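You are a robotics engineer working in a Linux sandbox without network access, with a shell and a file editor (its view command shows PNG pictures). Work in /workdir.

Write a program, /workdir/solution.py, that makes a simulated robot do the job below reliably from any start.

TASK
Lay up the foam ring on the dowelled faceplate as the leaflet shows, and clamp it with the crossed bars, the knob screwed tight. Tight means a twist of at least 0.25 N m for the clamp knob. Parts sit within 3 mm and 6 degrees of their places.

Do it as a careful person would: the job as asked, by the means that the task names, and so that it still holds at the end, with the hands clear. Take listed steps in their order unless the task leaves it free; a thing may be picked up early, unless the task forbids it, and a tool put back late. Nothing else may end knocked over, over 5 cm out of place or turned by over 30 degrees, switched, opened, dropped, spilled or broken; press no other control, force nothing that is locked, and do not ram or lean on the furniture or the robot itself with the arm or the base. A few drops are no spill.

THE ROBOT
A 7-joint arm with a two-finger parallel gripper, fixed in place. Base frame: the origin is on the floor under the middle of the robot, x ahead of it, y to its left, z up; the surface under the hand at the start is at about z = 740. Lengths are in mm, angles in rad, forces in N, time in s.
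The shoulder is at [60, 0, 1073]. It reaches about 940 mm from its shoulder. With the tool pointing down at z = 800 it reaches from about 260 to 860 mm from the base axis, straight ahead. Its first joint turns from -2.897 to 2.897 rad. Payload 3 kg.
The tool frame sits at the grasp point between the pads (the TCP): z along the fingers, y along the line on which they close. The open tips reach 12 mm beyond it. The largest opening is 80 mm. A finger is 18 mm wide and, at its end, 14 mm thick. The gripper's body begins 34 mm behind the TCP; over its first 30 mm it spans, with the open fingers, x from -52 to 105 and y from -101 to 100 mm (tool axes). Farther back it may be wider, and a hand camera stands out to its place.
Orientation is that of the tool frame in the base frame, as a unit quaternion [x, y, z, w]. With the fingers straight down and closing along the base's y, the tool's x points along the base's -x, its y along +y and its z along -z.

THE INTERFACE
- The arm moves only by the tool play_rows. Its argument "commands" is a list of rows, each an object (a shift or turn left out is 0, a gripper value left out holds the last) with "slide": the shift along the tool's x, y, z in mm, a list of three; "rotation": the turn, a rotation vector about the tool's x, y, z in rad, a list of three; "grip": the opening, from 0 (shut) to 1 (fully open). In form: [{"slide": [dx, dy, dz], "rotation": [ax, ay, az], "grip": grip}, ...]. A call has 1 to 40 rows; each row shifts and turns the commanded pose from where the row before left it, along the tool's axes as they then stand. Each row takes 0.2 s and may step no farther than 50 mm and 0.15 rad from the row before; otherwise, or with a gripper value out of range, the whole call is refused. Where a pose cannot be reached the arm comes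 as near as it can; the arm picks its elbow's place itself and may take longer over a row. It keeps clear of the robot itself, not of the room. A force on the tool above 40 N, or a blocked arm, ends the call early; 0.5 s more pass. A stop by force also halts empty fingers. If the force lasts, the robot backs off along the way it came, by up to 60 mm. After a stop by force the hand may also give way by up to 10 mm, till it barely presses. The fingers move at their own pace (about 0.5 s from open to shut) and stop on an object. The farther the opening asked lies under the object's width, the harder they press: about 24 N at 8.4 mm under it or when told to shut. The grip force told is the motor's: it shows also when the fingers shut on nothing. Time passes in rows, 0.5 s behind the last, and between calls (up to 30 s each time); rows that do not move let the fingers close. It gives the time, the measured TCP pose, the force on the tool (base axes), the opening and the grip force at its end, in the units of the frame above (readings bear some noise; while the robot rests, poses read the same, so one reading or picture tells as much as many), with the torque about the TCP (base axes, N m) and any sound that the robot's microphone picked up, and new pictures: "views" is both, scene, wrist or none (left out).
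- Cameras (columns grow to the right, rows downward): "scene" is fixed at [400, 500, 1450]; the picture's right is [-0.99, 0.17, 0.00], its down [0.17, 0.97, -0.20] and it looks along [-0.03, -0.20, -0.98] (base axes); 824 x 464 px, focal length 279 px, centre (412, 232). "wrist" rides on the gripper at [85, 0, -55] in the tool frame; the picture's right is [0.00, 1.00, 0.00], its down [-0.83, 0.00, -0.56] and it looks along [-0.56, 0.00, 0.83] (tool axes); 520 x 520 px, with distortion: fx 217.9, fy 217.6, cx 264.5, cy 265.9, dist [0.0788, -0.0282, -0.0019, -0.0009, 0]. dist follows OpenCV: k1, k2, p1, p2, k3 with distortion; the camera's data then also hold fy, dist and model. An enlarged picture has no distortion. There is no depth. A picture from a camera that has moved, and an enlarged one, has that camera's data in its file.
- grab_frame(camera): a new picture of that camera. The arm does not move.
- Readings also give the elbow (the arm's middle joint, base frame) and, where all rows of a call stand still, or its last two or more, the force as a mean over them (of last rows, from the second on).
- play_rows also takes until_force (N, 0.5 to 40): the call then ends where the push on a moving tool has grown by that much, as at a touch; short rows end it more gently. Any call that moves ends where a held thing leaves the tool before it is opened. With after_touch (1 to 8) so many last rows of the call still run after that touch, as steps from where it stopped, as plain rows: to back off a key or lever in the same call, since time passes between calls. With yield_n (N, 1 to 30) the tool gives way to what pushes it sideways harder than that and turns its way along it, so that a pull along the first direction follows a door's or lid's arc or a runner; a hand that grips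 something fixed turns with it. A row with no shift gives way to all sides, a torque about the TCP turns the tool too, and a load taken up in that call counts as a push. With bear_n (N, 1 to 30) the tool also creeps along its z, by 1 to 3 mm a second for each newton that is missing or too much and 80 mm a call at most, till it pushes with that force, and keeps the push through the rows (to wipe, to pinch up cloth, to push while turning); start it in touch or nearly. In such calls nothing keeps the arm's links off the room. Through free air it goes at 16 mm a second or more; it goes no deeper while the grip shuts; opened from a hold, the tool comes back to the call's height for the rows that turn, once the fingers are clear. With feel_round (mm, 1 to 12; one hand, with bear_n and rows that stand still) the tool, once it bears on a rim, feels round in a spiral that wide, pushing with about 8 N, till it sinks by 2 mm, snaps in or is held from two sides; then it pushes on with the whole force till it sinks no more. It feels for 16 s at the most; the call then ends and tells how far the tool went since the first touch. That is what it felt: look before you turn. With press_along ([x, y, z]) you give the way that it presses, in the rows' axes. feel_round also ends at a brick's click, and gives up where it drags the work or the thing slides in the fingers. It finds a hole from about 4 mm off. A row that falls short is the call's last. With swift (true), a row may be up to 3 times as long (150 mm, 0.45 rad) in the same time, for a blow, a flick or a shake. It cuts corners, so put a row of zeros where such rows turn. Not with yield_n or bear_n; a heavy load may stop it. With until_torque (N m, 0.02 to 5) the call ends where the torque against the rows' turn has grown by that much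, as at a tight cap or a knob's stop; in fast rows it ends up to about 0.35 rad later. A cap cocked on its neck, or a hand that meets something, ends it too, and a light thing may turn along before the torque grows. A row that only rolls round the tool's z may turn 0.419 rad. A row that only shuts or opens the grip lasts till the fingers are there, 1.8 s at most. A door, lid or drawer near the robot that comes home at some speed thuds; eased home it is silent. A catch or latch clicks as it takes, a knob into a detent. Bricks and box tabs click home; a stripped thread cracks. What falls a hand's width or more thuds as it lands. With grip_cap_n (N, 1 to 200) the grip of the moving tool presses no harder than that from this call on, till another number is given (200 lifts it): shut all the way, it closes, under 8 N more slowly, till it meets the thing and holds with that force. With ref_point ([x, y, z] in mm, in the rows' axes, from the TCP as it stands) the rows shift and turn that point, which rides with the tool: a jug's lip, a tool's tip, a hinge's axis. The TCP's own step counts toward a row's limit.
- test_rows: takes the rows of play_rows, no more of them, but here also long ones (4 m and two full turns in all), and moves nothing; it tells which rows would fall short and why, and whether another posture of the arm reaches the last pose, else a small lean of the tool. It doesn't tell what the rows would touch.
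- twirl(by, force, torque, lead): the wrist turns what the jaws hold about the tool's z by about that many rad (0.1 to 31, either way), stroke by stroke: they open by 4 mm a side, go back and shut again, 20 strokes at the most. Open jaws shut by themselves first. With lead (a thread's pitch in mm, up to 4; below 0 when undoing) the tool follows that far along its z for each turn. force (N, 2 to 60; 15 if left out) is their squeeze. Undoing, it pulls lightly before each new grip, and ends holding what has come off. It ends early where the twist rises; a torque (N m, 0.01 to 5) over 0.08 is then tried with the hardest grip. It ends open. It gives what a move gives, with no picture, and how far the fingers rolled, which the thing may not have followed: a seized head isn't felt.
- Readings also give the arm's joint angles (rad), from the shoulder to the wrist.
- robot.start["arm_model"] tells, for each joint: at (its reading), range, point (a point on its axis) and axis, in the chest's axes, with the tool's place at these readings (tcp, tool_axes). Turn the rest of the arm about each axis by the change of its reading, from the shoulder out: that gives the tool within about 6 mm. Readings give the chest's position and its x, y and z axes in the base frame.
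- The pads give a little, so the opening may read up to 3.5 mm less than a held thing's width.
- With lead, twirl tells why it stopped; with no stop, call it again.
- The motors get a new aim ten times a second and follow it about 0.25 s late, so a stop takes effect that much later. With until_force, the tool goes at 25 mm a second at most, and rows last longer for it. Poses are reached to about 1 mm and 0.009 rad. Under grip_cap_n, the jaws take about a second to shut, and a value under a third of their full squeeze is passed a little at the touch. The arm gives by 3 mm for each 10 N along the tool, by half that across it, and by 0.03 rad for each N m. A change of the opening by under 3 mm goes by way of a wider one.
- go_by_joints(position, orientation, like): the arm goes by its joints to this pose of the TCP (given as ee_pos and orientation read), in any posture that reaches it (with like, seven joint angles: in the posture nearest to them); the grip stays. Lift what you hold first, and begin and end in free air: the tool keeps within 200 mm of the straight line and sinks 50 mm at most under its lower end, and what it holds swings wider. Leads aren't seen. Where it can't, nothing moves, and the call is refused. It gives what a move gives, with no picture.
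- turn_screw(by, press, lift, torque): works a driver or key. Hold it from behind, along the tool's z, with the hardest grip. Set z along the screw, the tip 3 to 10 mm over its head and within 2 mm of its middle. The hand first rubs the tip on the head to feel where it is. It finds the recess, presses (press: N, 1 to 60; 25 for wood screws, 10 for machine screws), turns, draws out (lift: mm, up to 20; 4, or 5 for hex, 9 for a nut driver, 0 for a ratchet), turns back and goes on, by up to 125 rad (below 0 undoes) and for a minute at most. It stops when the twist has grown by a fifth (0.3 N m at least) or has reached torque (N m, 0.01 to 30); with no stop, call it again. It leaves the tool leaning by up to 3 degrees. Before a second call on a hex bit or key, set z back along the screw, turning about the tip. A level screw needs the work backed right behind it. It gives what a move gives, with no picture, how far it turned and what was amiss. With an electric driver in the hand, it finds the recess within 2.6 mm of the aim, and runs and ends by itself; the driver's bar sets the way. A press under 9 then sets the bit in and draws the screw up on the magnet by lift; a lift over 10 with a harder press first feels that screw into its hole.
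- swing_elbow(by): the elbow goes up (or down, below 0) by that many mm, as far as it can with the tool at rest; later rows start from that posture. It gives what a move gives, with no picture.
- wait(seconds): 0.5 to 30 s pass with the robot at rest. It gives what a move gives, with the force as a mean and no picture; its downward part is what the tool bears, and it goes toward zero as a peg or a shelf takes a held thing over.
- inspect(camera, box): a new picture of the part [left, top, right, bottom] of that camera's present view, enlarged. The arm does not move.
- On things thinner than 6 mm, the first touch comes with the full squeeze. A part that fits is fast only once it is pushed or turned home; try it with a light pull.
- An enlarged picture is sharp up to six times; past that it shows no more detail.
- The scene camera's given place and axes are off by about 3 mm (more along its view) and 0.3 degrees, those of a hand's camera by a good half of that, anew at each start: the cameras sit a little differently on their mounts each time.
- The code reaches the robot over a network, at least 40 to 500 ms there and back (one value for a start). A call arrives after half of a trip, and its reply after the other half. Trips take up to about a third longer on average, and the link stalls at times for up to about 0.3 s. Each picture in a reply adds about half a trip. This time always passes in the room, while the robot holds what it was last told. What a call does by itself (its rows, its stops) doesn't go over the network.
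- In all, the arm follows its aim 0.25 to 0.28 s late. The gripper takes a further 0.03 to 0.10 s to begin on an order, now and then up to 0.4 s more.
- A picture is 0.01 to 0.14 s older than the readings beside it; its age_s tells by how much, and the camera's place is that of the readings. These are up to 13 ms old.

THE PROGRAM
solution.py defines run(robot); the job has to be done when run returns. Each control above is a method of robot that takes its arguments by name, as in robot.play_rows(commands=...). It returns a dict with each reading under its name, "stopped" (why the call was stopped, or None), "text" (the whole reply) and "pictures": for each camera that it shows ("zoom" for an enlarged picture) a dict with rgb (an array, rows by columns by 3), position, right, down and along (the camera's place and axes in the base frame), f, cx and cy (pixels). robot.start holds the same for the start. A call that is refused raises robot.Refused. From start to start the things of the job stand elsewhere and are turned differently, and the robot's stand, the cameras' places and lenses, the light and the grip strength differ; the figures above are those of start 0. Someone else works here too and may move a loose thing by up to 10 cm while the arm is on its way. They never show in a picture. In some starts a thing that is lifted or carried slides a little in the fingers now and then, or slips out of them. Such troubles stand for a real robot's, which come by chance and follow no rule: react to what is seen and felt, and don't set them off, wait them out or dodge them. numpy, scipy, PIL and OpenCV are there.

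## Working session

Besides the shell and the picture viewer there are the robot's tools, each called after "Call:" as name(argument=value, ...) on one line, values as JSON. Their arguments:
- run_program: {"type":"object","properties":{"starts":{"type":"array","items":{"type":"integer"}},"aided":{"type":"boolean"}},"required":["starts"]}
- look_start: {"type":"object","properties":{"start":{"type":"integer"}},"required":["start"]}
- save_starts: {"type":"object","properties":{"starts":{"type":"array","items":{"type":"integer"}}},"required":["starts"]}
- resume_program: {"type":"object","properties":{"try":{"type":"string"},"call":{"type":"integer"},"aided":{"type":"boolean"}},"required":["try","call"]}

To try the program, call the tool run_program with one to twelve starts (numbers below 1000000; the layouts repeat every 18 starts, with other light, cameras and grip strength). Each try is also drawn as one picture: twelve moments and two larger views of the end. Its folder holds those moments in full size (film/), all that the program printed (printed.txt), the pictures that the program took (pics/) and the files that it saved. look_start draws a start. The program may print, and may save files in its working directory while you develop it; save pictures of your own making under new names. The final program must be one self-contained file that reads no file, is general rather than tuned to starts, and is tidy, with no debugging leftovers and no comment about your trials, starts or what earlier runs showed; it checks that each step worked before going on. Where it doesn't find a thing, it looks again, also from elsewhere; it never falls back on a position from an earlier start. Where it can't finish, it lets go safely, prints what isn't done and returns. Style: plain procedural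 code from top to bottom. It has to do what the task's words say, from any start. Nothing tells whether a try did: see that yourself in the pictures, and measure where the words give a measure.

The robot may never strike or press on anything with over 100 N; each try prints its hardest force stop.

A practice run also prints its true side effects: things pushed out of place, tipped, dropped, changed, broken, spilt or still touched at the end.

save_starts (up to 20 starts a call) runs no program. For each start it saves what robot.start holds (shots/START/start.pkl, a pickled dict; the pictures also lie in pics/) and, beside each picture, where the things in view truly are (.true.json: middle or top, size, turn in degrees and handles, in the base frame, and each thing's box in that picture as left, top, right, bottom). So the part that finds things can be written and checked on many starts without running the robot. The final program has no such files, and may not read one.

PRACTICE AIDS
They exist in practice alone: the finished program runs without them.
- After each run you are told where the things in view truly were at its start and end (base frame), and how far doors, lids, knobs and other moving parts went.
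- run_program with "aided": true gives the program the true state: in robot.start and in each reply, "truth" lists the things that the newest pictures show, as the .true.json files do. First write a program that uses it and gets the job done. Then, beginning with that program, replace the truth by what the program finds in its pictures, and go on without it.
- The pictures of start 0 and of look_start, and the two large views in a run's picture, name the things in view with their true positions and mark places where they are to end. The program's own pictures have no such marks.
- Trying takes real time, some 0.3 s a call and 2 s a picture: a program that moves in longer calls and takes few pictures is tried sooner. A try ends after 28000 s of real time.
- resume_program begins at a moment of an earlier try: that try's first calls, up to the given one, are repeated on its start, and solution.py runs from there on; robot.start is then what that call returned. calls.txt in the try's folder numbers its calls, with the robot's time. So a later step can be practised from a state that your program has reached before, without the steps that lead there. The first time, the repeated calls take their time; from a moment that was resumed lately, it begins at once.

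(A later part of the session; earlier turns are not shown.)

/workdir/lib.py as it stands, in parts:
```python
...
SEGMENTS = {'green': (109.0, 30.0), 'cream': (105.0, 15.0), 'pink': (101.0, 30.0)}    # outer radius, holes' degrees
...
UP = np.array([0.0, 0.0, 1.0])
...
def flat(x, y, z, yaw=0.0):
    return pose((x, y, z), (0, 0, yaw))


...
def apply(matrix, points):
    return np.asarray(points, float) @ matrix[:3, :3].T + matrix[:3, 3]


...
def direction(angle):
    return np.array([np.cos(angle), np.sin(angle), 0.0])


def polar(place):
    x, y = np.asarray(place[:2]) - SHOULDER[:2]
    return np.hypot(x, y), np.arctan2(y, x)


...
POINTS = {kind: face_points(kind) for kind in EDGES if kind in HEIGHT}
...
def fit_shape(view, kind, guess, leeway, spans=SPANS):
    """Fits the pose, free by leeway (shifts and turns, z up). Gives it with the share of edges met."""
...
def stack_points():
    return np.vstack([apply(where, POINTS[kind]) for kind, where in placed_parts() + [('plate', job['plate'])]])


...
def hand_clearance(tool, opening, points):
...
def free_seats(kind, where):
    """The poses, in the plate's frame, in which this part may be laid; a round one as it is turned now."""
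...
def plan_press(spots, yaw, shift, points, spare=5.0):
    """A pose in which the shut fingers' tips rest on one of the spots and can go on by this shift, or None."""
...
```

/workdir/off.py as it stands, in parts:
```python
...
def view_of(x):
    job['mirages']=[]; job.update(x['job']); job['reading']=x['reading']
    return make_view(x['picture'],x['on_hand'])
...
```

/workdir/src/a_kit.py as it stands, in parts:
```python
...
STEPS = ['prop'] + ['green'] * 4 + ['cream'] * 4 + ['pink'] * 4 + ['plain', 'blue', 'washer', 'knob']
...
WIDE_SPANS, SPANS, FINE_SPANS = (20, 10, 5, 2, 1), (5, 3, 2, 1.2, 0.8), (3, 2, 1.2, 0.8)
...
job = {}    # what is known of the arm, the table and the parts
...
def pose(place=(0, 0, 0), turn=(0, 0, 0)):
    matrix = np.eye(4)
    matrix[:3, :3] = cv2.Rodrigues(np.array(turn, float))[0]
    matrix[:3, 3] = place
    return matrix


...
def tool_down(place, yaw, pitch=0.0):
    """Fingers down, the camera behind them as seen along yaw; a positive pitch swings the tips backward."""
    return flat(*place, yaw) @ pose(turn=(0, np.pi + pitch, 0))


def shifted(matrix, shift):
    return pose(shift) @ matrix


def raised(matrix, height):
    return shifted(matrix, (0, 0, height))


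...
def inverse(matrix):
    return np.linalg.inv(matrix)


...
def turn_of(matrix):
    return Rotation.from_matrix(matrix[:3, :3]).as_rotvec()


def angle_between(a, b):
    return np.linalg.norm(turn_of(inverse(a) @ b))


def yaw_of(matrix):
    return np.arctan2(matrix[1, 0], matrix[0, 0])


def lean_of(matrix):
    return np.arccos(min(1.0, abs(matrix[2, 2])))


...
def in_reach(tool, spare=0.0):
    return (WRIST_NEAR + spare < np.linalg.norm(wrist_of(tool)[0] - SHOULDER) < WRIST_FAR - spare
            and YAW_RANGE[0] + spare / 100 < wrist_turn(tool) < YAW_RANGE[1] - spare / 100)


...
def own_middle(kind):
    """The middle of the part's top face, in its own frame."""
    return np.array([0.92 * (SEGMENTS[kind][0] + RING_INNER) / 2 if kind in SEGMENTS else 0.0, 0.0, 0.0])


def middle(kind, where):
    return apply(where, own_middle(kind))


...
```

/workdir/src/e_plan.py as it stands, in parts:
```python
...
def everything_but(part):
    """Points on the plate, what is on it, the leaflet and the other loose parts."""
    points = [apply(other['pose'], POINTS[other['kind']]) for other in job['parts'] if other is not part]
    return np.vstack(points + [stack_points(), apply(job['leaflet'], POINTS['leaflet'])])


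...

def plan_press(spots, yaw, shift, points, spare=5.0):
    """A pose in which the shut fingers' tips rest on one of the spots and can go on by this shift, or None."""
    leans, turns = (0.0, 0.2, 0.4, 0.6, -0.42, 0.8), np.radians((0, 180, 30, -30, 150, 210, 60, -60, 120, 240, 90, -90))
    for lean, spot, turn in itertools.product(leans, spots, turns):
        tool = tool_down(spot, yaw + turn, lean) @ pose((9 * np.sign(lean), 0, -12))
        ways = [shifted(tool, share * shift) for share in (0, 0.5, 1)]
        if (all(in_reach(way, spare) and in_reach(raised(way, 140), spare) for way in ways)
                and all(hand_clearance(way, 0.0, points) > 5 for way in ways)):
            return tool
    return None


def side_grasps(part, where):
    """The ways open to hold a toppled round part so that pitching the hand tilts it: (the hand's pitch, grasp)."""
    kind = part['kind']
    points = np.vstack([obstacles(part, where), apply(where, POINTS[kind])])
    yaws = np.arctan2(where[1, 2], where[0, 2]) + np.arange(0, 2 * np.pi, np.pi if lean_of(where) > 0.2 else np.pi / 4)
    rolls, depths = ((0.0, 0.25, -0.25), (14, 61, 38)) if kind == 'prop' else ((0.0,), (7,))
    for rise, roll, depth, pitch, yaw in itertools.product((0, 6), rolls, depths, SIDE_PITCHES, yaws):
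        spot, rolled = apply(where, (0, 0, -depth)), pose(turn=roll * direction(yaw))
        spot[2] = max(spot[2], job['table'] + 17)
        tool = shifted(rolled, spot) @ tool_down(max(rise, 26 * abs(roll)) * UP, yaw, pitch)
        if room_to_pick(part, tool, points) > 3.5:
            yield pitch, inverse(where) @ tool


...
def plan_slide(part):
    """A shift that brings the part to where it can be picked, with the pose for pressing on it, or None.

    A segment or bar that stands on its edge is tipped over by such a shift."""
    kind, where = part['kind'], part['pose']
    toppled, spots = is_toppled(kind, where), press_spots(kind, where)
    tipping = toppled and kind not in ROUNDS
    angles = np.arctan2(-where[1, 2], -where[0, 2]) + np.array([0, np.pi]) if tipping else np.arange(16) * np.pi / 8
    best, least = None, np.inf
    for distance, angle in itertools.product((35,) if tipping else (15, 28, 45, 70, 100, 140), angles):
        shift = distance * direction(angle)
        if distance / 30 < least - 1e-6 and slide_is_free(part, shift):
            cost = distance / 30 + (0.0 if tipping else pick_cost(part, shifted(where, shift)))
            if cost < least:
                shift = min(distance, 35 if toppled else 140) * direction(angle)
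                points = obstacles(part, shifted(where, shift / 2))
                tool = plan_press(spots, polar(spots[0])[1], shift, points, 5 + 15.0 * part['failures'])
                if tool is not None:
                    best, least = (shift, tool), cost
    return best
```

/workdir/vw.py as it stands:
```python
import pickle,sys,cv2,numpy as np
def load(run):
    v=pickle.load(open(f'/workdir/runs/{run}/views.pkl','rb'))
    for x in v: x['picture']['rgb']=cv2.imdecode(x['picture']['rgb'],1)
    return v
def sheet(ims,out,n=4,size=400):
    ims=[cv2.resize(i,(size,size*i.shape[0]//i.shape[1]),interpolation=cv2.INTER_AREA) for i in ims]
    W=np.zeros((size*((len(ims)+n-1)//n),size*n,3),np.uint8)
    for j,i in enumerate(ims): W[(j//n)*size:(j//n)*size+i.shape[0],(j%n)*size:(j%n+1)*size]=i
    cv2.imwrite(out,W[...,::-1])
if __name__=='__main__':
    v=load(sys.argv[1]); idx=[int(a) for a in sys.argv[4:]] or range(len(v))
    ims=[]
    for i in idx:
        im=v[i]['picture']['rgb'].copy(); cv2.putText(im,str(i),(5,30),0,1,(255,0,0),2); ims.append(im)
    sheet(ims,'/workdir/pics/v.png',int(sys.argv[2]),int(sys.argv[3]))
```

```bash
cd /workdir; awk '$1>=120' runs/033_start108/log.txt | cut -c1-190 | head -150
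```

```text
 120  224.3 VIEW 27 seen_on_seat
 120  224.3   fit plate_in_place plate met 0.89 [-0.05  0.15  0.  ] [ 0.    0.   -0.01] at [420.91 260.32 761.46]
 120  224.3   fit seen_on_seat green met 0.91 [-0.26 -0.    0.78] [ 0.13  0.17 -0.28] at [476.66 316.06 787.24]
 120  224.3 do_step green True ==========
 123  234.2 VIEW 28 look_closely
 123  234.2   fit look_closely green met 0.97 [-0.28  0.05  0.  ] [ 0.    0.   -0.19] at [553.97 541.87 765.46]
 124  236.4 creep True z 784.0 err [-1.09  0.85 -0.46] rot [-5.98  2.05  2.03] F [0.2, -0.8, 0.3]
 125  238.5 creep True z 765.6 err [-0.39  0.05  0.14] rot [ 3.98 -2.04  2.03] F [-0.4, 0.4, 0.8]
 126  239.8 creep True z 762.6 err [0.01 0.35 0.14] rot [ 3.98 -2.04  2.03] F [-0.6, 0.2, -0.2]
 127  241.5 set_grip 0.0 -> 47.7
 128  241.5 VIEW 29 first_hold
 128  241.5   fit first_hold green met 0.97 [ 0.79  0.15 -0.  ] [-0.    0.    0.21] at [553.83 542.81 765.46]
 128  241.5   fit fit_held green met 0.97 [ 0.03  0.11 -0.19] [-0.05  0.12 -0.06] at [553.72 542.84 765.27]
 128  241.5 first_hold misjudged [-0.11 -0.03  0.19]
 128  241.5 pick green True lean 0.00 turn 2.29 r 738
 131  249.0 VIEW 30 bring_onto_pins
 131  249.0   fit fit_held green met 0.99 [0.4  0.86 0.58] [-0.1   0.4   0.26] at [479.12 205.13 892.33]
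 131  249.0   fit plate_in_place plate met 0.76 [-0.43 -0.09  0.  ] [ 0.    0.   -0.01] at [420.53 260.08 761.46]
 132  250.7 creep True z 881.8 err [-0.26  1.04 -0.15] rot [ 4.7   5.35 -3.75] F [0.0, 0.3, -0.2]
 133  251.8 creep True z 878.2 err [-0.36  1.34  0.25] rot [ 2.18 -4.33 -1.12] F [0.2, 0.8, -0.5]
 134  252.7 creep True z 876.0 err [ 0.04 -0.46  0.05] rot [ 2.2  -4.33 -3.73] F [-0.2, -0.4, 0.0]
 135  253.6 creep True z 875.8 err [-0.86 -0.56  0.65] rot [-5.66 -1.04  5.16] F [0.5, -0.5, 0.2]
 136  254.7 creep True z 874.4 err [-0.36  0.24 -0.15] rot [ 3.94  7.19 -3.76] F [0.5, -0.3, -0.2]
 137  257.2 creep False z 867.3 err [-0.26  0.54  0.35] rot [-3.04 -2.15 -1.14] F [-0.5, 0.5, 0.3]
 138  259.4 creep True z 852.8 err [-0.62 -0.   -0.65] rot [-0.87  3.08  3.31] F [-1.7, 0.5, -1.2]
 138  259.4 lower_onto_pins True entry 873.0 z 852.8 err [-0.06 -0.56 69.85] rot [-0.87  3.08  3.31] F [-1.7, 0.5, -1.2]
 139  260.5 set_grip 54.5 -> 54.6
 142  263.0 VIEW 31 seen_on_seat
 142  263.0   fit plate_in_place plate met 0.87 [-0.2  -0.12  0.  ] [ 0.  0. -0.] at [420.76 260.04 761.46]
 142  263.0   fit seen_on_seat green met 0.29 [-0.14  1.01 -2.86] [-0.13 -0.5   0.04] at [477.65 205.1  783.6 ]
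 142  263.0 seen_on_seat UNSEEN
 145  267.3 VIEW 32 seen_on_seat
 145  267.3   fit plate_in_place plate met 0.86 [-0.15 -0.42  0.  ] [ 0.    0.   -0.07] at [420.81 259.74 761.46]
 145  267.3   fit seen_on_seat green met 0.47 [-1.27  0.02  1.11] [ 1.42 -0.75  0.39] at [476.15 205.19 787.57]
 145  267.3 seen_on_seat UNSEEN
 147  272.6 VIEW 33 seen_on_seat
 147  272.6   fit plate_in_place plate met 0.88 [0.08 0.2  0.  ] [ 0.    0.   -0.07] at [421.04 260.36 761.46]
 147  272.6   fit seen_on_seat green met 0.23 [0.95 2.01 3.31] [ 0.67 -0.17 -0.08] at [479.12 205.03 789.77]
 147  272.6 seen_on_seat UNSEEN
 147  272.6 is_seated NOT SEATED
 149  281.2 creep False z 801.7 err [-0.68 -0.41  4.68] rot [-2.94  2.06 -1.28] F [0.8, -0.8, 0.4]
 153  295.4 creep False z 823.1 err [-0.3   0.35 26.08] rot [-3.03  1.98  1.47] F [-1.0, -0.6, 1.6]
 156  299.8 VIEW 34 seen_on_seat
 156  299.8   fit plate_in_place plate met 0.77 [-0.22 -0.13  0.  ] [0.   0.   0.01] at [420.74 260.03 761.46]
 156  299.8   fit seen_on_seat green met 0.48 [-1.91 -0.11  5.86] [-0.83  2.39  0.46] at [475.61 205.55 792.32]
 156  299.8 seen_on_seat UNSEEN
 158  304.4 VIEW 35 seen_on_seat
 158  304.4   fit plate_in_place plate met 0.86 [-0.27 -0.2   0.  ] [0.   0.   0.02] at [420.69 259.97 761.46]
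 158  304.4   fit seen_on_seat green met 0.45 [-1.46  0.04  0.59] [ 1.26 -0.63  0.42] at [476.03 205.34 787.05]
 158  304.4 seen_on_seat UNSEEN
 160  309.7 VIEW 36 seen_on_seat
 160  309.7   fit plate_in_place plate met 0.91 [-0.03  0.15  0.  ] [ 0.  0. -0.] at [420.93 260.31 761.46]
 160  309.7   fit seen_on_seat green met 0.24 [0.71 1.14 4.87] [ 0.02 -0.08 -0.88] at [478.33 204.59 791.33]
 160  309.7 seen_on_seat UNSEEN
 160  309.7 is_seated NOT SEATED
 162  318.2 creep False z 801.6 err [-0.28 -0.71  4.58] rot [ 1.8   1.91 -0.05] F [-0.1, -0.3, -0.2]
 166  332.5 creep False z 822.6 err [-0.    1.45 25.58] rot [-3.34  6.35  2.14] F [-0.1, 0.4, 0.5]
 169  337.1 VIEW 37 seen_on_seat
 169  337.1   fit plate_in_place plate met 0.78 [-0.32  0.12  0.  ] [ 0.    0.   -0.01] at [420.64 260.29 761.46]
 169  337.1   fit seen_on_seat green met 0.48 [-2.09 -0.22  5.33] [0.17 1.65 0.16] at [475.4  205.61 791.79]
 169  337.1 seen_on_seat UNSEEN
 171  341.6 VIEW 38 seen_on_seat
 171  341.6   fit plate_in_place plate met 0.82 [0.23 0.14 0.  ] [ 0.    0.   -0.02] at [421.19 260.3  761.46]
 171  341.6   fit seen_on_seat green met 0.48 [-1.2   0.54  0.28] [ 1.42 -0.83  0.31] at [476.56 205.51 786.74]
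 171  341.6 seen_on_seat UNSEEN
 173  347.2 VIEW 39 seen_on_seat
 173  347.2   fit plate_in_place plate met 0.87 [0.25 0.05 0.  ] [ 0.    0.   -0.11] at [421.21 260.22 761.46]
 173  347.2   fit seen_on_seat green met 0.19 [-0.63  1.27  3.71] [-0.4   0.17 -0.07] at [477.48 205.63 790.17]
 173  347.2 seen_on_seat UNSEEN
 173  347.2 is_seated NOT SEATED
 175  355.6 creep False z 801.8 err [ 0.12 -1.01  4.78] rot [2.55 0.1  0.11] F [0.1, 0.2, 0.6]
 179  370.2 creep False z 822.9 err [ 0.3  -0.25 25.88] rot [-4.36  0.84 -3.06] F [1.0, -0.9, 0.8]
 182  375.1 VIEW 40 seen_on_seat
 182  375.1   fit plate_in_place plate met 0.78 [-0.53  0.01  0.  ] [0.   0.   0.02] at [420.43 260.18 761.46]
 182  375.1   fit seen_on_seat green met 0.46 [-2.15 -0.18  4.05] [0.29 1.95 0.31] at [475.38 205.67 790.51]
 182  375.1 seen_on_seat UNSEEN
 184  379.6 VIEW 41 seen_on_seat
 184  379.6   fit plate_in_place plate met 0.86 [-0.01 -0.12  0.  ] [ 0.    0.   -0.07] at [420.95 260.05 761.46]
 184  379.6   fit seen_on_seat green met 0.46 [-1.31  0.24  0.61] [ 1.42 -0.82  0.39] at [476.27 205.38 787.07]
 184  379.6 seen_on_seat UNSEEN
 186  385.2 VIEW 42 seen_on_seat
 186  385.2   fit plate_in_place plate met 0.88 [-0.01  0.12  0.  ] [ 0.    0.   -0.13] at [420.95 260.28 761.46]
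 186  385.2   fit seen_on_seat green met 0.25 [1.16 1.27 2.42] [ 0.2  -0.13 -0.55] at [478.75 204.36 788.88]
 186  385.2 seen_on_seat UNSEEN
 186  385.2 is_seated NOT SEATED
 188  393.8 creep False z 801.8 err [ 0.32 -0.01  4.78] rot [-0.02  1.16  0.32] F [0.0, 0.3, 0.8]
 192  408.2 creep False z 822.9 err [ 0.2   0.05 25.88] rot [ 0.01  1.16 -3.64] F [1.1, -0.4, -0.1]
 195  413.2 VIEW 43 seen_on_seat
 195  413.2   fit plate_in_place plate met 0.79 [-0.26 -0.03  0.  ] [ 0.    0.   -0.03] at [420.7  260.14 761.46]
 195  413.2   fit seen_on_seat green met 0.43 [-1.96 -0.13  5.74] [-0.19  1.7   0.35] at [475.55 205.57 792.2 ]
 195  413.2 seen_on_seat UNSEEN
 197  417.8 VIEW 44 seen_on_seat
 197  417.8   fit plate_in_place plate met 0.84 [-0.14  0.05  0.  ] [ 0.    0.   -0.11] at [420.82 260.22 761.46]
 197  417.8   fit seen_on_seat green met 0.45 [-1.53  0.25  0.4 ] [ 1.28 -0.37  0.4 ] at [476.12 205.54 786.86]
 197  417.8 seen_on_seat UNSEEN
 199  423.4 VIEW 45 seen_on_seat
 199  423.4   fit plate_in_place plate met 0.94 [-0.11  0.09  0.  ] [ 0.    0.   -0.06] at [420.85 260.26 761.46]
 199  423.4   fit seen_on_seat green met 0.23 [0.95 1.26 0.92] [-0.1  -0.08 -0.78] at [478.59 204.51 787.38]
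 199  423.4 seen_on_seat UNSEEN
 199  423.4 is_seated NOT SEATED
 199  423.4 settle SETTLE False
 199  423.4 do_step green False ==========
```

```bash
cd /workdir; python3 vw.py 033_start108 3 480 29 30 31 32 33 34 35 43 44
```

```text
(no output)
```

View /workdir/pics/v.png

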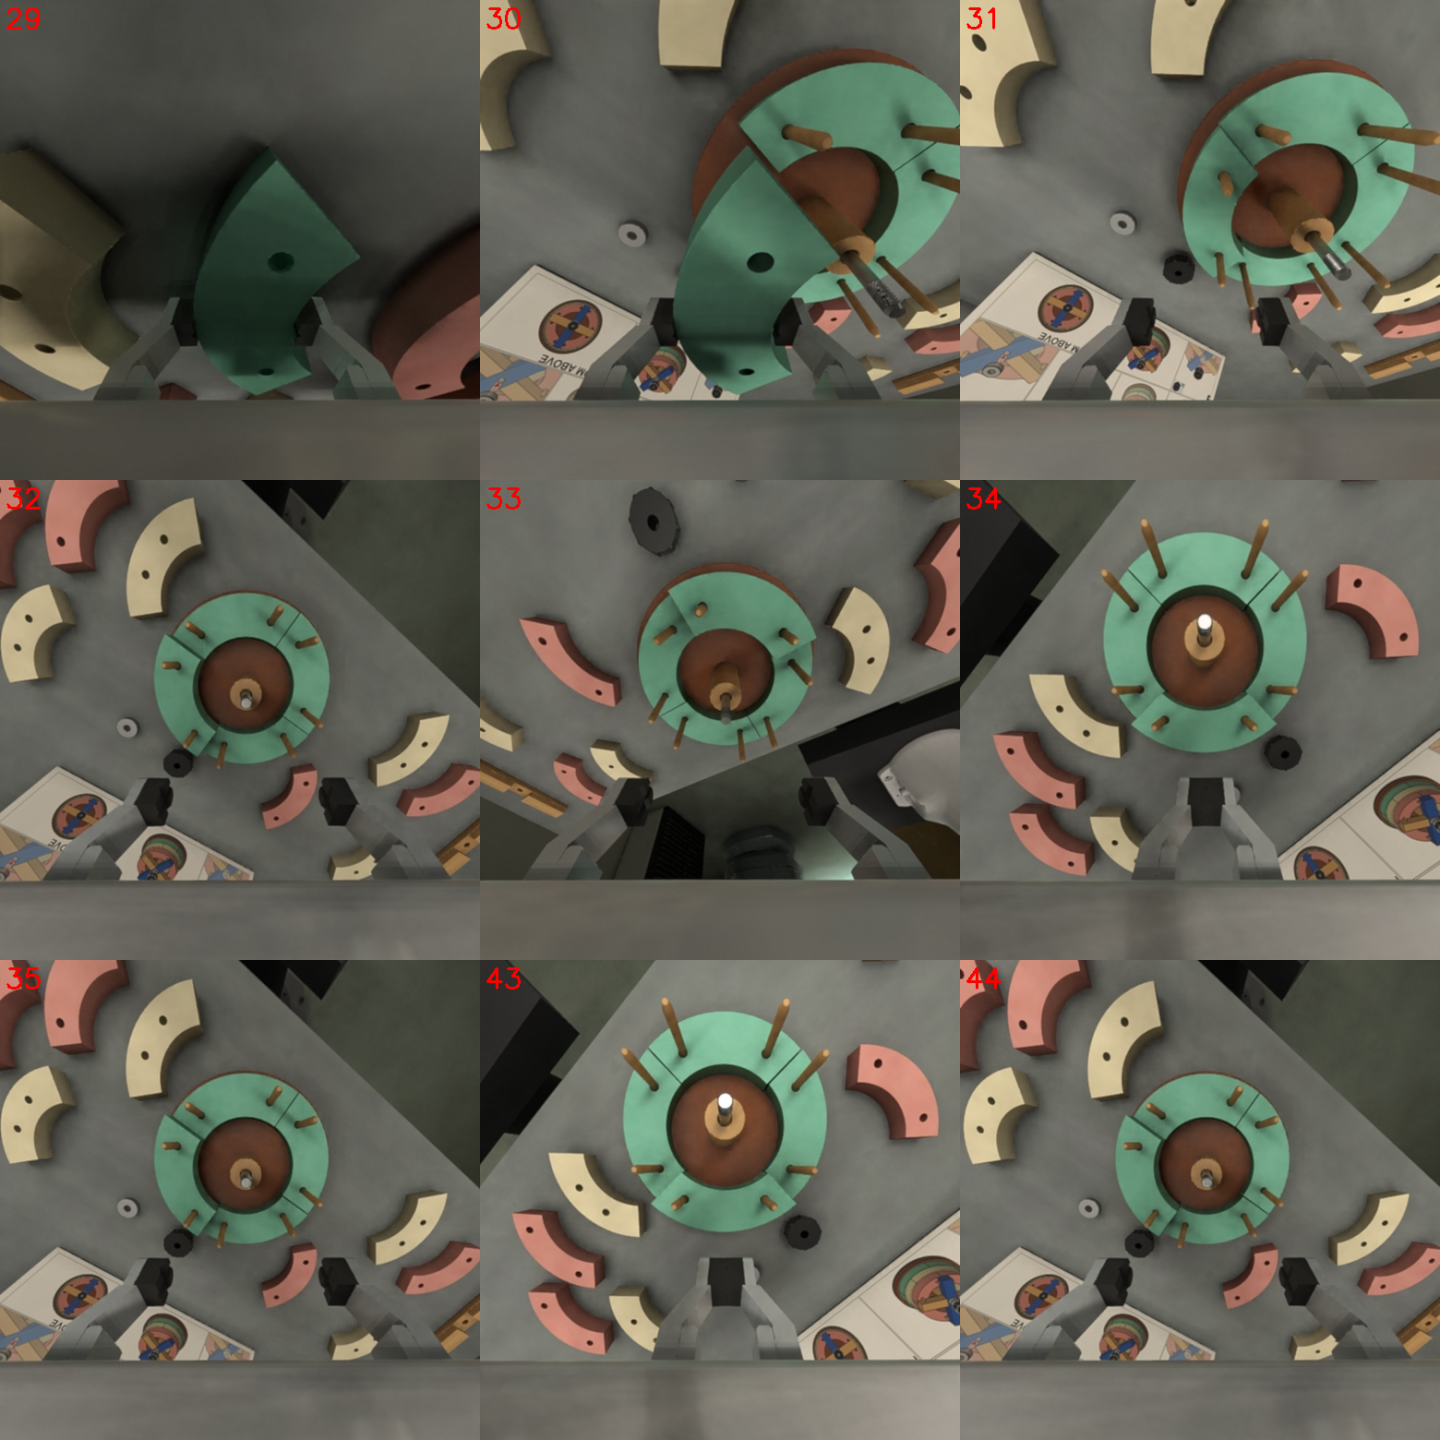

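```bash
cd /workdir; ls runs/033_start108 runs/033_start108/film | head -40; cat runs/033_start108/printed.txt; sed -n 135,165p runs/033_start108/calls.txt | cut -c1-200
```

```text
runs/033_start108:
calls.txt
film
film.png
log.txt
pics
printed.txt
solution.py
states.pkl
views.pkl

runs/033_start108/film:
00_0s.png
01_16s.png
02_52s.png
03_77s.png
04_108s.png
05_130s.png
06_164s.png
07_197s.png
08_249s.png
09_295s.png
10_373s.png
11_425s.png
Not done: green, cream, cream, cream, cream, pink, pink, pink, pink, plain, blue, washer, knob
cpu 29 views 46 placed 4
135 253.6 s play_rows
136 254.7 s play_rows
137 257.2 s play_rows
138 259.4 s play_rows
139 260.5 s play_rows
140 261.6 s play_rows
141 263.0 s play_rows
142 263.2 s inspect
143 264.3 s play_rows
144 267.3 s play_rows
145 267.5 s inspect
146 272.6 s play_rows
147 272.8 s inspect
148 278.5 s play_rows
149 281.2 s play_rows
150 284.0 s play_rows
151 285.7 s play_rows
152 290.3 s play_rows
153 295.4 s play_rows
154 298.1 s play_rows
155 299.8 s play_rows
156 300.0 s inspect
157 304.4 s play_rows
158 304.6 s inspect
159 309.7 s play_rows
160 309.9 s inspect
161 315.5 s play_rows
162 318.2 s play_rows
163 321.1 s play_rows
164 322.8 s play_rows
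165 327.4 s play_rows
```

```bash
cd /workdir; grep -l "SETTLE" runs/*/log.txt; for r in $(grep -l SETTLE runs/*/log.txt); do echo == $r; grep -nE "SETTLE|NOT SEATED|do_step" $r | awk '{printf "%s ", $0; print ""}' | grep -B1 -A1 -E "SETTLE|NOT SEATED" | cut -c1-80; done
```

```text
runs/017_start1/log.txt
runs/018_start2/log.txt
runs/019_start3/log.txt
runs/020_start1/log.txt
runs/021_start2/log.txt
runs/021_start6/log.txt
runs/021_start7/log.txt
runs/024_start7/log.txt
runs/024_start8/log.txt
runs/026_start15/log.txt
runs/033_start108/log.txt
runs/033_start111/log.txt
runs/033_start114/log.txt
== runs/017_start1/log.txt
6: 128  228.2 is_seated NOT SEATED 
12: 133  240.1 is_seated NOT SEATED 
18: 138  252.3 is_seated NOT SEATED 
19: 138  252.3 settle SETTLE False 
== runs/018_start2/log.txt
4: 190  320.5 settle SETTLE True 
== runs/019_start3/log.txt
6:  85  175.8 settle SETTLE True 
== runs/020_start1/log.txt
10: 136  259.1 settle SETTLE True 
== runs/021_start2/log.txt
104: 105  195.0 do_step green True ========== 
150: 146  267.3 is_seated NOT SEATED 
160: 159  311.1 settle SETTLE True 
161: 159  311.1 do_step green True ========== 
--
204: 200  373.4 do_step cream True ========== 
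231: 223  409.6 is_seated NOT SEATED 
241: 236  451.8 settle SETTLE True 
242: 236  451.8 do_step cream True ========== 
== runs/021_start6/log.txt
107: 111  261.2 do_step green True ========== 
137: 137  308.1 is_seated NOT SEATED 
143: 142  320.6 settle SETTLE True 
144: 142  320.6 do_step green True ========== 
162: 159  350.0 do_step green True ========== 
213: 213  464.2 is_seated NOT SEATED 
221: 222  490.5 settle SETTLE True 
222: 222  490.5 do_step green True ========== 
== runs/021_start7/log.txt
273: 273  597.0 do_step green True ========== 
385: 382  824.3 is_seated NOT SEATED 
395: 392  855.2 settle SETTLE True 
396: 392  855.2 do_step green True ========== 
== runs/024_start7/log.txt
105: 103  206.2 do_step green True ========== 
132: 126  245.4 is_seated NOT SEATED 
143: 137  275.6 is_seated NOT SEATED 
149: 146  304.5 settle SETTLE True 
150: 146  304.5 do_step green True ========== 
== runs/024_start8/log.txt
189: 170  310.9 do_step cream True ========== 
217: 194  347.8 is_seated NOT SEATED 
224: 207  391.2 settle SETTLE True 
225: 207  391.2 do_step cream True ========== 
== runs/026_start15/log.txt
494: 156  377.6 do_step prop True ========== 
871: 251  587.8 is_seated NOT SEATED 
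881: 258  606.8 is_seated NOT SEATED 
891: 265  626.1 is_seated NOT SEATED 
901: 272  645.9 is_seated NOT SEATED 
911: 279  665.4 is_seated NOT SEATED 
912: 279  665.4 settle SETTLE False 
913: 279  665.4 do_step green False ========== 
== runs/033_start108/log.txt
134: 120  224.3 do_step green True ========== 
170: 147  272.6 is_seated NOT SEATED 
185: 160  309.7 is_seated NOT SEATED 
200: 173  347.2 is_seated NOT SEATED 
215: 186  385.2 is_seated NOT SEATED 
230: 199  423.4 is_seated NOT SEATED 
231: 199  423.4 settle SETTLE False 
232: 199  423.4 do_step green False ========== 
== runs/033_start111/log.txt
221: 190  362.0 do_step cream True ========== 
255: 214  404.8 is_seated NOT SEATED 
261: 223  431.3 settle SETTLE True 
262: 223  431.3 do_step cream True ========== 
== runs/033_start114/log.txt
150: 141  232.3 do_step green True ========== 
189: 171  281.2 is_seated NOT SEATED 
204: 184  315.4 is_seated NOT SEATED 
219: 197  350.3 is_seated NOT SEATED 
225: 206  379.2 settle SETTLE True 
226: 206  379.2 do_step green True ========== 
```

```bash
cd /workdir; cat off.py; cat resume.py; cat mk.sh; cat > h1.py <<'E'
import sys
from off import *
import off
V=vw.load(sys.argv[1]); kind=sys.argv[2]
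for i in map(int,sys.argv[3:]):
    x=V[i]; v=view_of(x)
    seats=free_seats(kind,np.eye(4))
    out=[]
    for seat in seats:
        base=job['plate']@seat
        fits=[fit_shape(v,kind,raised(base,z),(1,1,3,0.04,0.04,0.02),FINE_SPANS) for z in range(0,60,4)]
        w,m=max(fits,key=lambda f:f[1])
        d=inverse(base@pose(own_middle(kind)))@w@pose(own_middle(kind))
        out.append('%.2f %s %s'%(m,d[:3,3].round(1),np.degrees(turn_of(d)).round(1)))
    print(i,out)
E
python3 h1.py 033_start108 green $(seq 31 45)
```

```text
import vw, numpy as np, lib
from lib import *
np.set_printoptions(precision=2, suppress=True, linewidth=200)
def view_of(x):
    job['mirages']=[]; job.update(x['job']); job['reading']=x['reading']
    return make_view(x['picture'],x['on_hand'])
def draw(x,view,fits,scale=2):
    im=cv2.resize(x['picture']['rgb'],None,fx=scale,fy=scale,interpolation=cv2.INTER_CUBIC)
    for kind,where in fits:
        e=open_edges(view,kind,where); m=match_edges(view,e,where,1.0)
        if m is None: continue
        p=project(view,apply(where,e[m['seen'],:3]))[0]
        for q,a in zip(p,m['agrees']): cv2.circle(im,tuple(np.round(((q+0.5)*scale-0.5)*16).astype(int)),20,(0,255,0) if a else (255,0,0),-1,cv2.LINE_AA,4)
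    return im
import sys,pickle,os
os.system('sh /workdir/mk.sh')
S=pickle.load(open(f'/workdir/runs/{sys.argv[1]}/states.pkl','rb'))
st=[s for s in S if len(s[2]['placed'])==int(sys.argv[2])][0]
s=open('/workdir/solution.py').read().replace('_RESUME = None','_RESUME = '+repr(pickle.dumps(st)))
open('/workdir/solution.py','w').write(s); print('resume at call',st[0],st[1])
cd /workdir/src; cat a_kit.py b_arm.py c_vision.py d_plate.py e_plan.py > ../lib.py
[ -f f_act.py ] && cat f_act.py >> ../lib.py
cat ../lib.py debug.py > ../solution.py
31 ['0.84 [ 0.2  0.6 22.3] [-2.8  2.  -0.3]']
32 ['0.96 [ 0.5  0.5 22.2] [-2.   2.4 -0.2]']
33 ['0.92 [ 0.1  0.6 21.8] [-2.2  1.  -0.4]']
34 ['0.93 [ 0.5  0.4 21.6] [-2.3  2.3 -0.3]']
35 ['0.95 [ 0.3  0.6 21.7] [-2.2  2.2 -0.3]']
36 ['0.92 [ 0.   0.6 22. ] [-1.8  0.7 -0.4]']
37 ['0.94 [ 0.3  0.5 21.3] [-2.2  2.1 -0.3]']
38 ['0.95 [ 0.3  0.9 22.4] [-2.2  2.6 -0.3]']
39 ['0.92 [ 0.3  0.8 21.9] [-2.3  0.5 -0.3]']
40 ['0.95 [ 0.2  0.3 21.3] [-2.1  2.3 -0.1]']
41 ['0.95 [ 0.5  0.7 21.7] [-2.1  2.3 -0.2]']
42 ['0.93 [ 0.2  0.6 22. ] [-1.8  0.2 -0.4]']
43 ['0.94 [ 0.4  0.4 21.3] [-2.4  2.1 -0.3]']
44 ['0.95 [ 0.2  0.8 22. ] [-2.3  2.4 -0.3]']
45 ['0.91 [ 0.1  0.4 21.8] [-2.2  0.9 -0.4]']
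```

```bash
cd /workdir; awk '$1>=160 && $1<=206' runs/033_start114/log.txt | grep -v -E "plate_in_place|VIEW|UNSEEN" | cut -c1-170; echo; awk '$1>=203 && $1<=223' runs/033_start111/log.txt | grep -v -E "plate_in_place|UNSEEN" | cut -c1-170
```

```text
 160  261.1 creep True z 875.3 err [-0.47  0.37  0.46] rot [-2.3  -2.23 -0.14] F [-0.4, -0.4, -0.5]
 161  263.0 creep True z 866.3 err [ 0.23  0.17 -0.34] rot [ 5.23  4.35 -0.1 ] F [-0.2, 0.4, 0.2]
 162  265.2 creep True z 852.3 err [-0.07  0.27  0.16] rot [-0.38 -2.64  6.15] F [-2.0, 2.3, 0.1]
 162  265.2 lower_onto_pins True entry 872.6 z 852.3 err [-0.07 -0.53 69.66] rot [-0.38 -2.64  6.15] F [-2.0, 2.3, 0.1]
 163  266.2 set_grip 54.5 -> 54.3
 166  268.4   fit seen_on_seat green met 0.20 [-0.81  0.22  1.66] [-0.94 -0.08  0.83] at [ 445.66 -226.14  787.84]
 169  276.0   fit seen_on_seat green met 0.51 [-1.12 -0.03 -0.11] [ 1.33 -1.15 -0.77] at [ 445.41 -225.83  786.08]
 171  281.2   fit seen_on_seat green met 0.29 [0.79 0.56 2.78] [ 0.46 -0.02 -0.55] at [ 446.   -227.73  788.96]
 171  281.2 is_seated NOT SEATED
 173  288.9 creep False z 802.0 err [0.7  0.55 5.26] rot [-2.36  0.67 -1.88] F [-1.0, -0.5, 0.9]
 177  302.4 creep False z 823.1 err [-0.04 -1.14 26.36] rot [ 2.83 -1.39 -0.6 ] F [0.6, 0.7, 0.3]
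 180  306.5   fit seen_on_seat green met 0.45 [-1.77  0.11  4.38] [ 0.56  1.62 -0.18] at [ 445.54 -225.18  790.56]
 182  310.4   fit seen_on_seat green met 0.53 [-1.29 -0.28  0.16] [ 1.76 -1.26 -0.58] at [ 445.16 -225.66  786.34]
 184  315.4   fit seen_on_seat green met 0.32 [1.6  0.02 0.21] [ 0.3  -0.14 -1.36] at [ 445.46 -228.55  786.39]
 184  315.4 is_seated NOT SEATED
 186  323.2 creep False z 801.7 err [0.6  0.65 4.96] rot [4.32 2.63 0.85] F [0.1, -0.8, 0.4]
 190  336.9 creep False z 822.9 err [ 0.66  0.26 26.16] rot [-1.33  2.21  3.02] F [-0.1, -0.1, 0.5]
 193  341.3   fit seen_on_seat green met 0.47 [-1.71  0.18  4.33] [-0.02  1.61 -0.17] at [ 445.62 -225.24  790.52]
 195  345.1   fit seen_on_seat green met 0.51 [-1.02 -0.08  0.73] [ 1.41 -1.35 -0.57] at [ 445.36 -225.93  786.92]
 197  350.3   fit seen_on_seat green met 0.26 [1.16 0.3  1.81] [ 0.15 -0.02 -0.95] at [ 445.74 -228.11  787.99]
 197  350.3 is_seated NOT SEATED
 199  357.9 creep False z 801.7 err [0.2  0.85 4.96] rot [ 2.36 -1.29  1.25] F [0.3, 0.0, -0.8]
 203  374.6 creep False z 801.8 err [0.06 0.56 5.06] rot [ 4.22  3.33 -2.52] F [0.2, 0.8, 0.2]
 206  379.2   fit seen_on_seat green met 0.86 [ 0.6   0.74 -0.34] [ 0.18 -0.05 -0.17] at [ 446.18 -227.55  785.85]
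 206  379.2 settle SETTLE True
 206  379.2 do_step green True ==========

 203  387.1 creep True z 878.7 err [-0.61 -1.12 -0.86] rot [-0.81  0.21  4.09] F [-0.4, 0.0, -0.2]
 204  388.0 creep True z 877.8 err [-0.01  0.48  0.24] rot [-0.55 -1.72 -5.82] F [-1.0, -0.2, -1.5]
 205  390.3 creep True z 868.6 err [0.19 0.38 0.04] rot [-0.81  0.21  4.09] F [-0.7, 0.0, -1.0]
 206  392.8 creep False z 856.5 err [ 0.29 -0.22  2.44] rot [ 1.16  0.52 -1.86] F [1.6, -3.3, 0.0]
 206  392.8 lower_onto_pins True entry 874.6 z 856.5 err [ 0.29  0.58 46.94] rot [ 1.16  0.52 -1.86] F [1.6, -3.3, 0.0]
 207  393.9 set_grip 50.5 -> 50.3
 210  396.2 VIEW 47 seen_on_seat
 210  396.2   fit seen_on_seat cream met 0.36 [-0.56  0.12 -1.1 ] [-0.04 -0.78  0.1 ] at [369.38 387.18 810.76]
 212  399.4 VIEW 48 seen_on_seat
 212  399.4   fit seen_on_seat cream met 0.47 [ 0.08  0.11 -1.79] [-1.14 -0.82  0.08] at [369.39 387.82 810.07]
 214  404.8 VIEW 49 seen_on_seat
 214  404.8   fit seen_on_seat cream met 0.38 [-0.87  0.19 -0.59] [ 1.41 -1.23 -0.46] at [369.31 386.87 811.26]
 214  404.8 is_seated NOT SEATED
 216  411.0 creep False z 824.3 err [0.96 0.36 4.44] rot [ 1.03 -3.86  2.49] F [-0.2, -0.7, -0.1]
 220  427.0 creep False z 824.3 err [1.41 0.37 4.44] rot [ 0.52  1.93 -4.44] F [0.9, -0.6, 0.1]
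 223  431.3 VIEW 50 seen_on_seat
 223  431.3   fit seen_on_seat cream met 0.89 [0.36 0.55 0.61] [ 0.26  0.17 -0.3 ] at [368.95 388.1  812.47]
 223  431.3 settle SETTLE True
 223  431.3 do_step cream True ==========
```

```bash
cd /workdir; cat > h2.py <<'E'
import sys,glob,re
from off import *
for run in ['021_start2','021_start6','021_start7','024_start7','024_start8','026_start15','033_start111','033_start114']:
    V=vw.load(run)
    L=open(f'runs/{run}/log.txt').read().split('\n')
    last=None; seen=set()
    for l in L:
        m=re.search(r'VIEW (\d+)',l)
        if m: last=int(m.group(1))
        if 'NOT SEATED' in l:
            x=V[last]
            try: v=view_of(x)
            except Exception as e: print(run,e); continue
            n=len(job['placed'])
            if n in seen: continue
            seen.add(n)
            kind=STEPS[n]; out=[]
            for seat in free_seats(kind,np.eye(4)):
                base=job['plate']@seat
                fits=[fit_shape(v,kind,raised(base,z),(1,1,3,0.04,0.04,0.02),FINE_SPANS) for z in range(0,70,4)]
                w,m=max(fits,key=lambda f:f[1])
                d=inverse(base@pose(own_middle(kind)))@w@pose(own_middle(kind))
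                nb=[int(np.sign(yaw_of(inverse(seat)@o))) for k,o in job['placed'] if k==kind and angle_between(seat,o)<2]
                out.append((m,'%.2f %s %s nb %s'%(m,d[:3,3].round(1),np.degrees(turn_of(d)).round(1),nb)))
            print(run,last,kind,(n-1)%4+1,max(out)[1])
E
python3 h2.py; cat simplan.py
```

```text
021_start2 30 green 4 0.94 [ 0.6 -0.7 11.3] [ 3.4 -0.3 -0.1] nb [1, -1]
021_start2 42 cream 3 0.96 [ 0.7  0.4 21.6] [-2.6  2.7  0. ] nb [1, -1]
021_start6 37 green 2 0.88 [ 0.2  0.8 21.6] [-2.5  1.9 -0.2] nb [-1]
021_start6 51 green 4 0.93 [-0.1 -0.7 20.7] [ 3.3  0.1 -0.2] nb [-1, 1]
021_start7 70 green 4 0.94 [ 0.8  0.3 21.3] [-2.4  1.9 -0.3] nb [1, -1]
024_start7 26 green 4 0.93 [ 0.6 -0.7 21.5] [2.9 2.1 0.2] nb [-1, 1]
024_start8 40 cream 3 0.90 [ 0.6 -0.3 -0.4] [1.9 0.3 0.9] nb [-1, 1]
026_start15 67 green 1 0.95 [-0.4  0.  25.4] [-0.  -0.2 -0.4] nb []
033_start111 49 cream 2 0.98 [ 0.7 -0.1 21. ] [3.2 2.4 0.7] nb [1]
033_start114 33 green 4 0.91 [-0.2 -0.9 20.8] [3.5 1.2 0.5] nb [-1, 1]
import pickle,sys,time,numpy as np
from lib import *
L=pickle.load(open('layouts.pkl','rb'))
def sim(plate,parts):
    job.update(table=740.,plate=plate,leaflet=plate@flat(285,0,-21),placed=[],parts=[dict(kind=k,pose=p,failures=0) for k,p in parts])
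    points = apply(inverse(job['leaflet']), everything_but(None))
    low, high = points.min(0), points.max(0) * (0, 1, 0)
    job['stretch'] = cv2.convexHull(apply(job['leaflet'], corners(low, high))[:, :2].astype(np.float32))
    log=[]
    for kind in STEPS:
        c=[p for p in job['parts'] if p['kind']==kind]
        if not c: log.append('?'+kind); continue
        plans=[(plan_pick(p),p) for p in c]
        ok=[x for x in plans if x[0][1] is not None]
        if not ok:
            p=c[0]; s=plan_slide(p)
            if s is None: log.append(f'FAIL {kind} r={polar(middle(kind,p["pose"]))[0]:.0f}'); forget(p); continue
            log.append(f'slide {kind} r={polar(middle(kind,p["pose"]))[0]:.0f} d={np.linalg.norm(s[0]):.0f} lean={lean_of(s[1]):.1f}')
            p['pose']=shifted(p['pose'],s[0]); ok=[(plan_pick(p),p)]
        (cost,g),p=max(ok,key=lambda x:x[0][0])
        if cost>2.5: log.append(f'{kind} c={cost:.1f} l={lean_of(g):.2f} room={hand_clearance(p["pose"]@g,grip_width(kind)+13,obstacles(p,p["pose"])):.0f}')
        job['placed'].append((kind,seat_for(kind,p['pose'],g))); forget(p)
    return log
if __name__=='__main__':
  for i,(plate,parts) in enumerate(L):
    t=time.time(); log=sim(plate,parts); print(i,f'{time.time()-t:.0f}s','; '.join(log))
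```

```bash
cd /workdir; cat > h3.py <<'E'
import pickle,sys,time,numpy as np
from lib import *
L=pickle.load(open('layouts.pkl','rb'))
def old(kind,seat,side,hung):
    where=job['plate']@seat
    angles = (0.52 * side, 0.6 * side, 0.0) if kind == 'cream' else (0.0,)
    spots = apply(where, [(SEGMENTS[kind][0] - 12) * direction(angle) for angle in angles])
    points = np.vstack([stack_points()] + [apply(raised(job['plate'] @ hung, 25), POINTS[kind])])
    return plan_press(spots, yaw_of(where), 0 * UP, points[points[:, 2] > where[2, 3] + 5])
def test(f):
  tot=bad=0
  for i,(plate,parts) in enumerate(L):
    job.update(table=740.,plate=plate,leaflet=plate@flat(285,0,-21),placed=[('prop',flat(0,0,75))],parts=[])
    out=[]
    for kind in SEGMENTS:
        seats=free_seats(kind,np.eye(4)); base=list(job['placed'])
        for hung in seats:
            job['placed']=base+[(kind,s) for s in seats if s is not hung]
            for s in seats:
                if s is not hung and angle_between(s,hung)<2:
                    t=f(kind,s,np.sign(yaw_of(inverse(s)@hung)),hung); tot+=1
                    if t is None:
                        bad+=1; out.append('%s@%d'%(kind[0],np.degrees((yaw_of(plate@s)-polar(plate[:3,3])[1]+np.pi)%(2*np.pi)-np.pi)))
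        job['placed']=base+[(kind,s) for s in seats]
    print(i,'r %.0f'%polar(plate[:3,3])[0],out)
  print(bad,tot)
if __name__=='__main__': test(old)
E
time python3 h3.py
```

```text
0 r 443 ['g@-170', 'g@-170']
1 r 536 []
2 r 482 []
3 r 433 ['g@-180', 'g@-180']
4 r 478 ['g@-167', 'g@-167']
5 r 462 ['g@-162', 'g@-162']
6 r 407 ['g@-158', 'g@-158']
7 r 438 ['g@-171', 'g@-171']
8 r 476 ['g@-175', 'g@-175']
9 r 529 []
10 r 526 []
11 r 435 ['g@-164', 'g@-164']
12 r 490 []
13 r 487 []
14 r 450 ['g@-171', 'g@-171']
15 r 448 ['g@-170', 'g@-170']
16 r 488 []
17 r 474 []
20 432
real	0m20.093s
user	0m20.226s
sys	0m0.068s
```

```bash
cd /workdir; cat > h4.py <<'E'
from h3 import *
import collections
res=collections.Counter(); cases=0
for i in (0,3,6,7,11,14):
    plate=L[i][0]
    job.update(table=740.,plate=plate,leaflet=plate@flat(285,0,-21),placed=[('prop',flat(0,0,75))],parts=[])
    seats=free_seats('green',np.eye(4))
    s=min(seats,key=lambda s:polar(middle('green',plate@s))[0])
    for hung in [h for h in seats if 1<angle_between(s,h)<2]:
        cases+=1
        job['placed']=[('prop',flat(0,0,75))]+[('green',x) for x in seats if x is not hung]
        where=plate@s
        points = np.vstack([stack_points()] + [apply(raised(job['plate'] @ hung, 25), POINTS['green'])]); points=points[points[:,2]>where[2,3]+5]
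        for inset,ang,turn,lean in itertools.product((12,6,3),(0,),range(-180,180,15),(0,0.1,0.2,0.3,0.4,0.6,-0.1,-0.2,-0.3,-0.42)):
            spot=apply(where,(109-inset)*direction(ang))
            tool = tool_down(spot, yaw_of(where) + np.radians(turn), lean) @ pose((9 * np.sign(lean), 0, -12))
            if in_reach(tool,5) and in_reach(raised(tool,140),5):
                c=hand_clearance(tool,0.0,points)
                if c>3.5: res[inset,ang,turn,lean,c>5]+=1
print(cases)
for k,v in res.most_common(40): print(k,v)
E
time python3 h4.py
```

```text
12
(3, 0, -180, -0.2, np.False_) 2
real	0m14.549s
user	0m14.593s
sys	0m0.080s
```

```bash
cd /workdir; cp -r src src_bak6; python3 - <<'E'
p='src/e_plan.py'; s=open(p).read()
old=s[s.index('def plan_press('):s.index('def side_grasps(')]
new='''def can_press(tool, opening, shift, points, spare=5.0):
    """Tells whether the hand can come down to this pose and go on by the shift, clear of the points."""
    ways = [shifted(tool, share * shift) for share in (0, 0.5, 1)]
    return (all(in_reach(way, spare) and in_reach(raised(way, 140), spare) for way in ways)
            and all(hand_clearance(way, opening, points) > 5 for way in ways))


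def plan_press(spots, shift, points, spare):
    """A pose in which the shut fingers' tips rest on one of the spots and can go on by this shift, or None."""
    leans, turns = (0.0, 0.2, 0.4, 0.6, -0.42, 0.8), np.radians((0, 180, 30, -30, 150, 210, 60, -60, 120, 240, 90, -90))
    tools = (tool_down(spot, polar(spot)[1] + turn, lean) @ pose((9 * np.sign(lean), 0, -12))
             for lean, spot, turn in itertools.product(leans, spots, turns))
    return next((tool for tool in tools if can_press(tool, 0.0, shift, points, spare)), None)


def plan_fingertip(where, shift, points):
    """A pose in which one open finger rests on the segment and can go on by this shift, the hand beside the stud."""
    points = points[points[:, 2] > where[2, 3] + 5]
    for roll, radius, angle, side in itertools.product((0.0, 0.1, 0.2), (70, 78, 86, 94), (0, 0.1, -0.1), (1, -1)):
        tip = where @ tool_down(radius * direction(angle), angle + side * np.pi / 2)
        tool = tip @ pose(turn=(side * roll, 0, 0)) @ pose((0, -side * 54, -12))
        if can_press(tool, 80.0, shift, points):
            return tool
    return None


'''
s=s.replace(old,new)
s=s.replace("plan_press(spots, polar(spots[0])[1], shift, points, 5 + 15.0 * part['failures'])","plan_press(spots, shift, points, 5 + 15.0 * part['failures'])")
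open(p,'w').write(s)
E
sh mk.sh; cat > h5.py <<'E'
from h3 import *
import collections
C=collections.Counter()
def new(kind,seat,side,hung):
    where=job['plate']@seat
    points = np.vstack([everything_but(None)] + [apply(raised(job['plate'] @ hung, 25), POINTS[kind])])
    shift=7*where[:3,:3]@direction(-side*np.pi/4)
    t=plan_fingertip(where,shift,points)
    if t is not None:
        o=inverse(where)@t
        tips=apply(o,[(0,54,12),(0,-54,12)]); tips=tips[np.argsort(np.hypot(*tips[:,:2].T))]
        C[kind,round(lean_of(t),1),tuple(np.round(tips[:,[0,2]]).ravel().astype(int).tolist()),int(abs(round(tips[0,1])))]+=1
    return t
test(new)
for k,v in sorted(C.items()): print(k,v)
E
time python3 h5.py
```

```text
0 r 443 ['g@-170', 'g@-170']
1 r 536 []
2 r 482 []
3 r 433 ['g@-180', 'g@-180']
4 r 478 []
5 r 462 []
6 r 407 ['g@-158', 'g@-158', 'c@156', 'c@156']
7 r 438 ['g@-171', 'g@-171']
8 r 476 []
9 r 529 []
10 r 526 []
11 r 435 ['g@-164', 'g@-164', 'c@150']
12 r 490 []
13 r 487 []
14 r 450 ['g@-171', 'g@-171']
15 r 448 ['g@-170', 'g@-170']
16 r 488 []
17 r 474 []
17 432
('cream', np.float64(0.0), (94, 0, 202, 0), 0) 141
('green', np.float64(0.0), (94, 0, 202, 0), 0) 130
('pink', np.float64(0.0), (70, 0, 177, 0), 7) 2
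('pink', np.float64(0.0), (70, 0, 178, 0), 0) 137
('pink', np.float64(0.1), (70, 0, 177, 11), 0) 3
('pink', np.float64(0.1), (70, 0, 177, 11), 7) 1
('pink', np.float64(0.2), (70, 0, 176, 21), 0) 1
real	0m20.158s
user	0m20.208s
sys	0m0.081s
```

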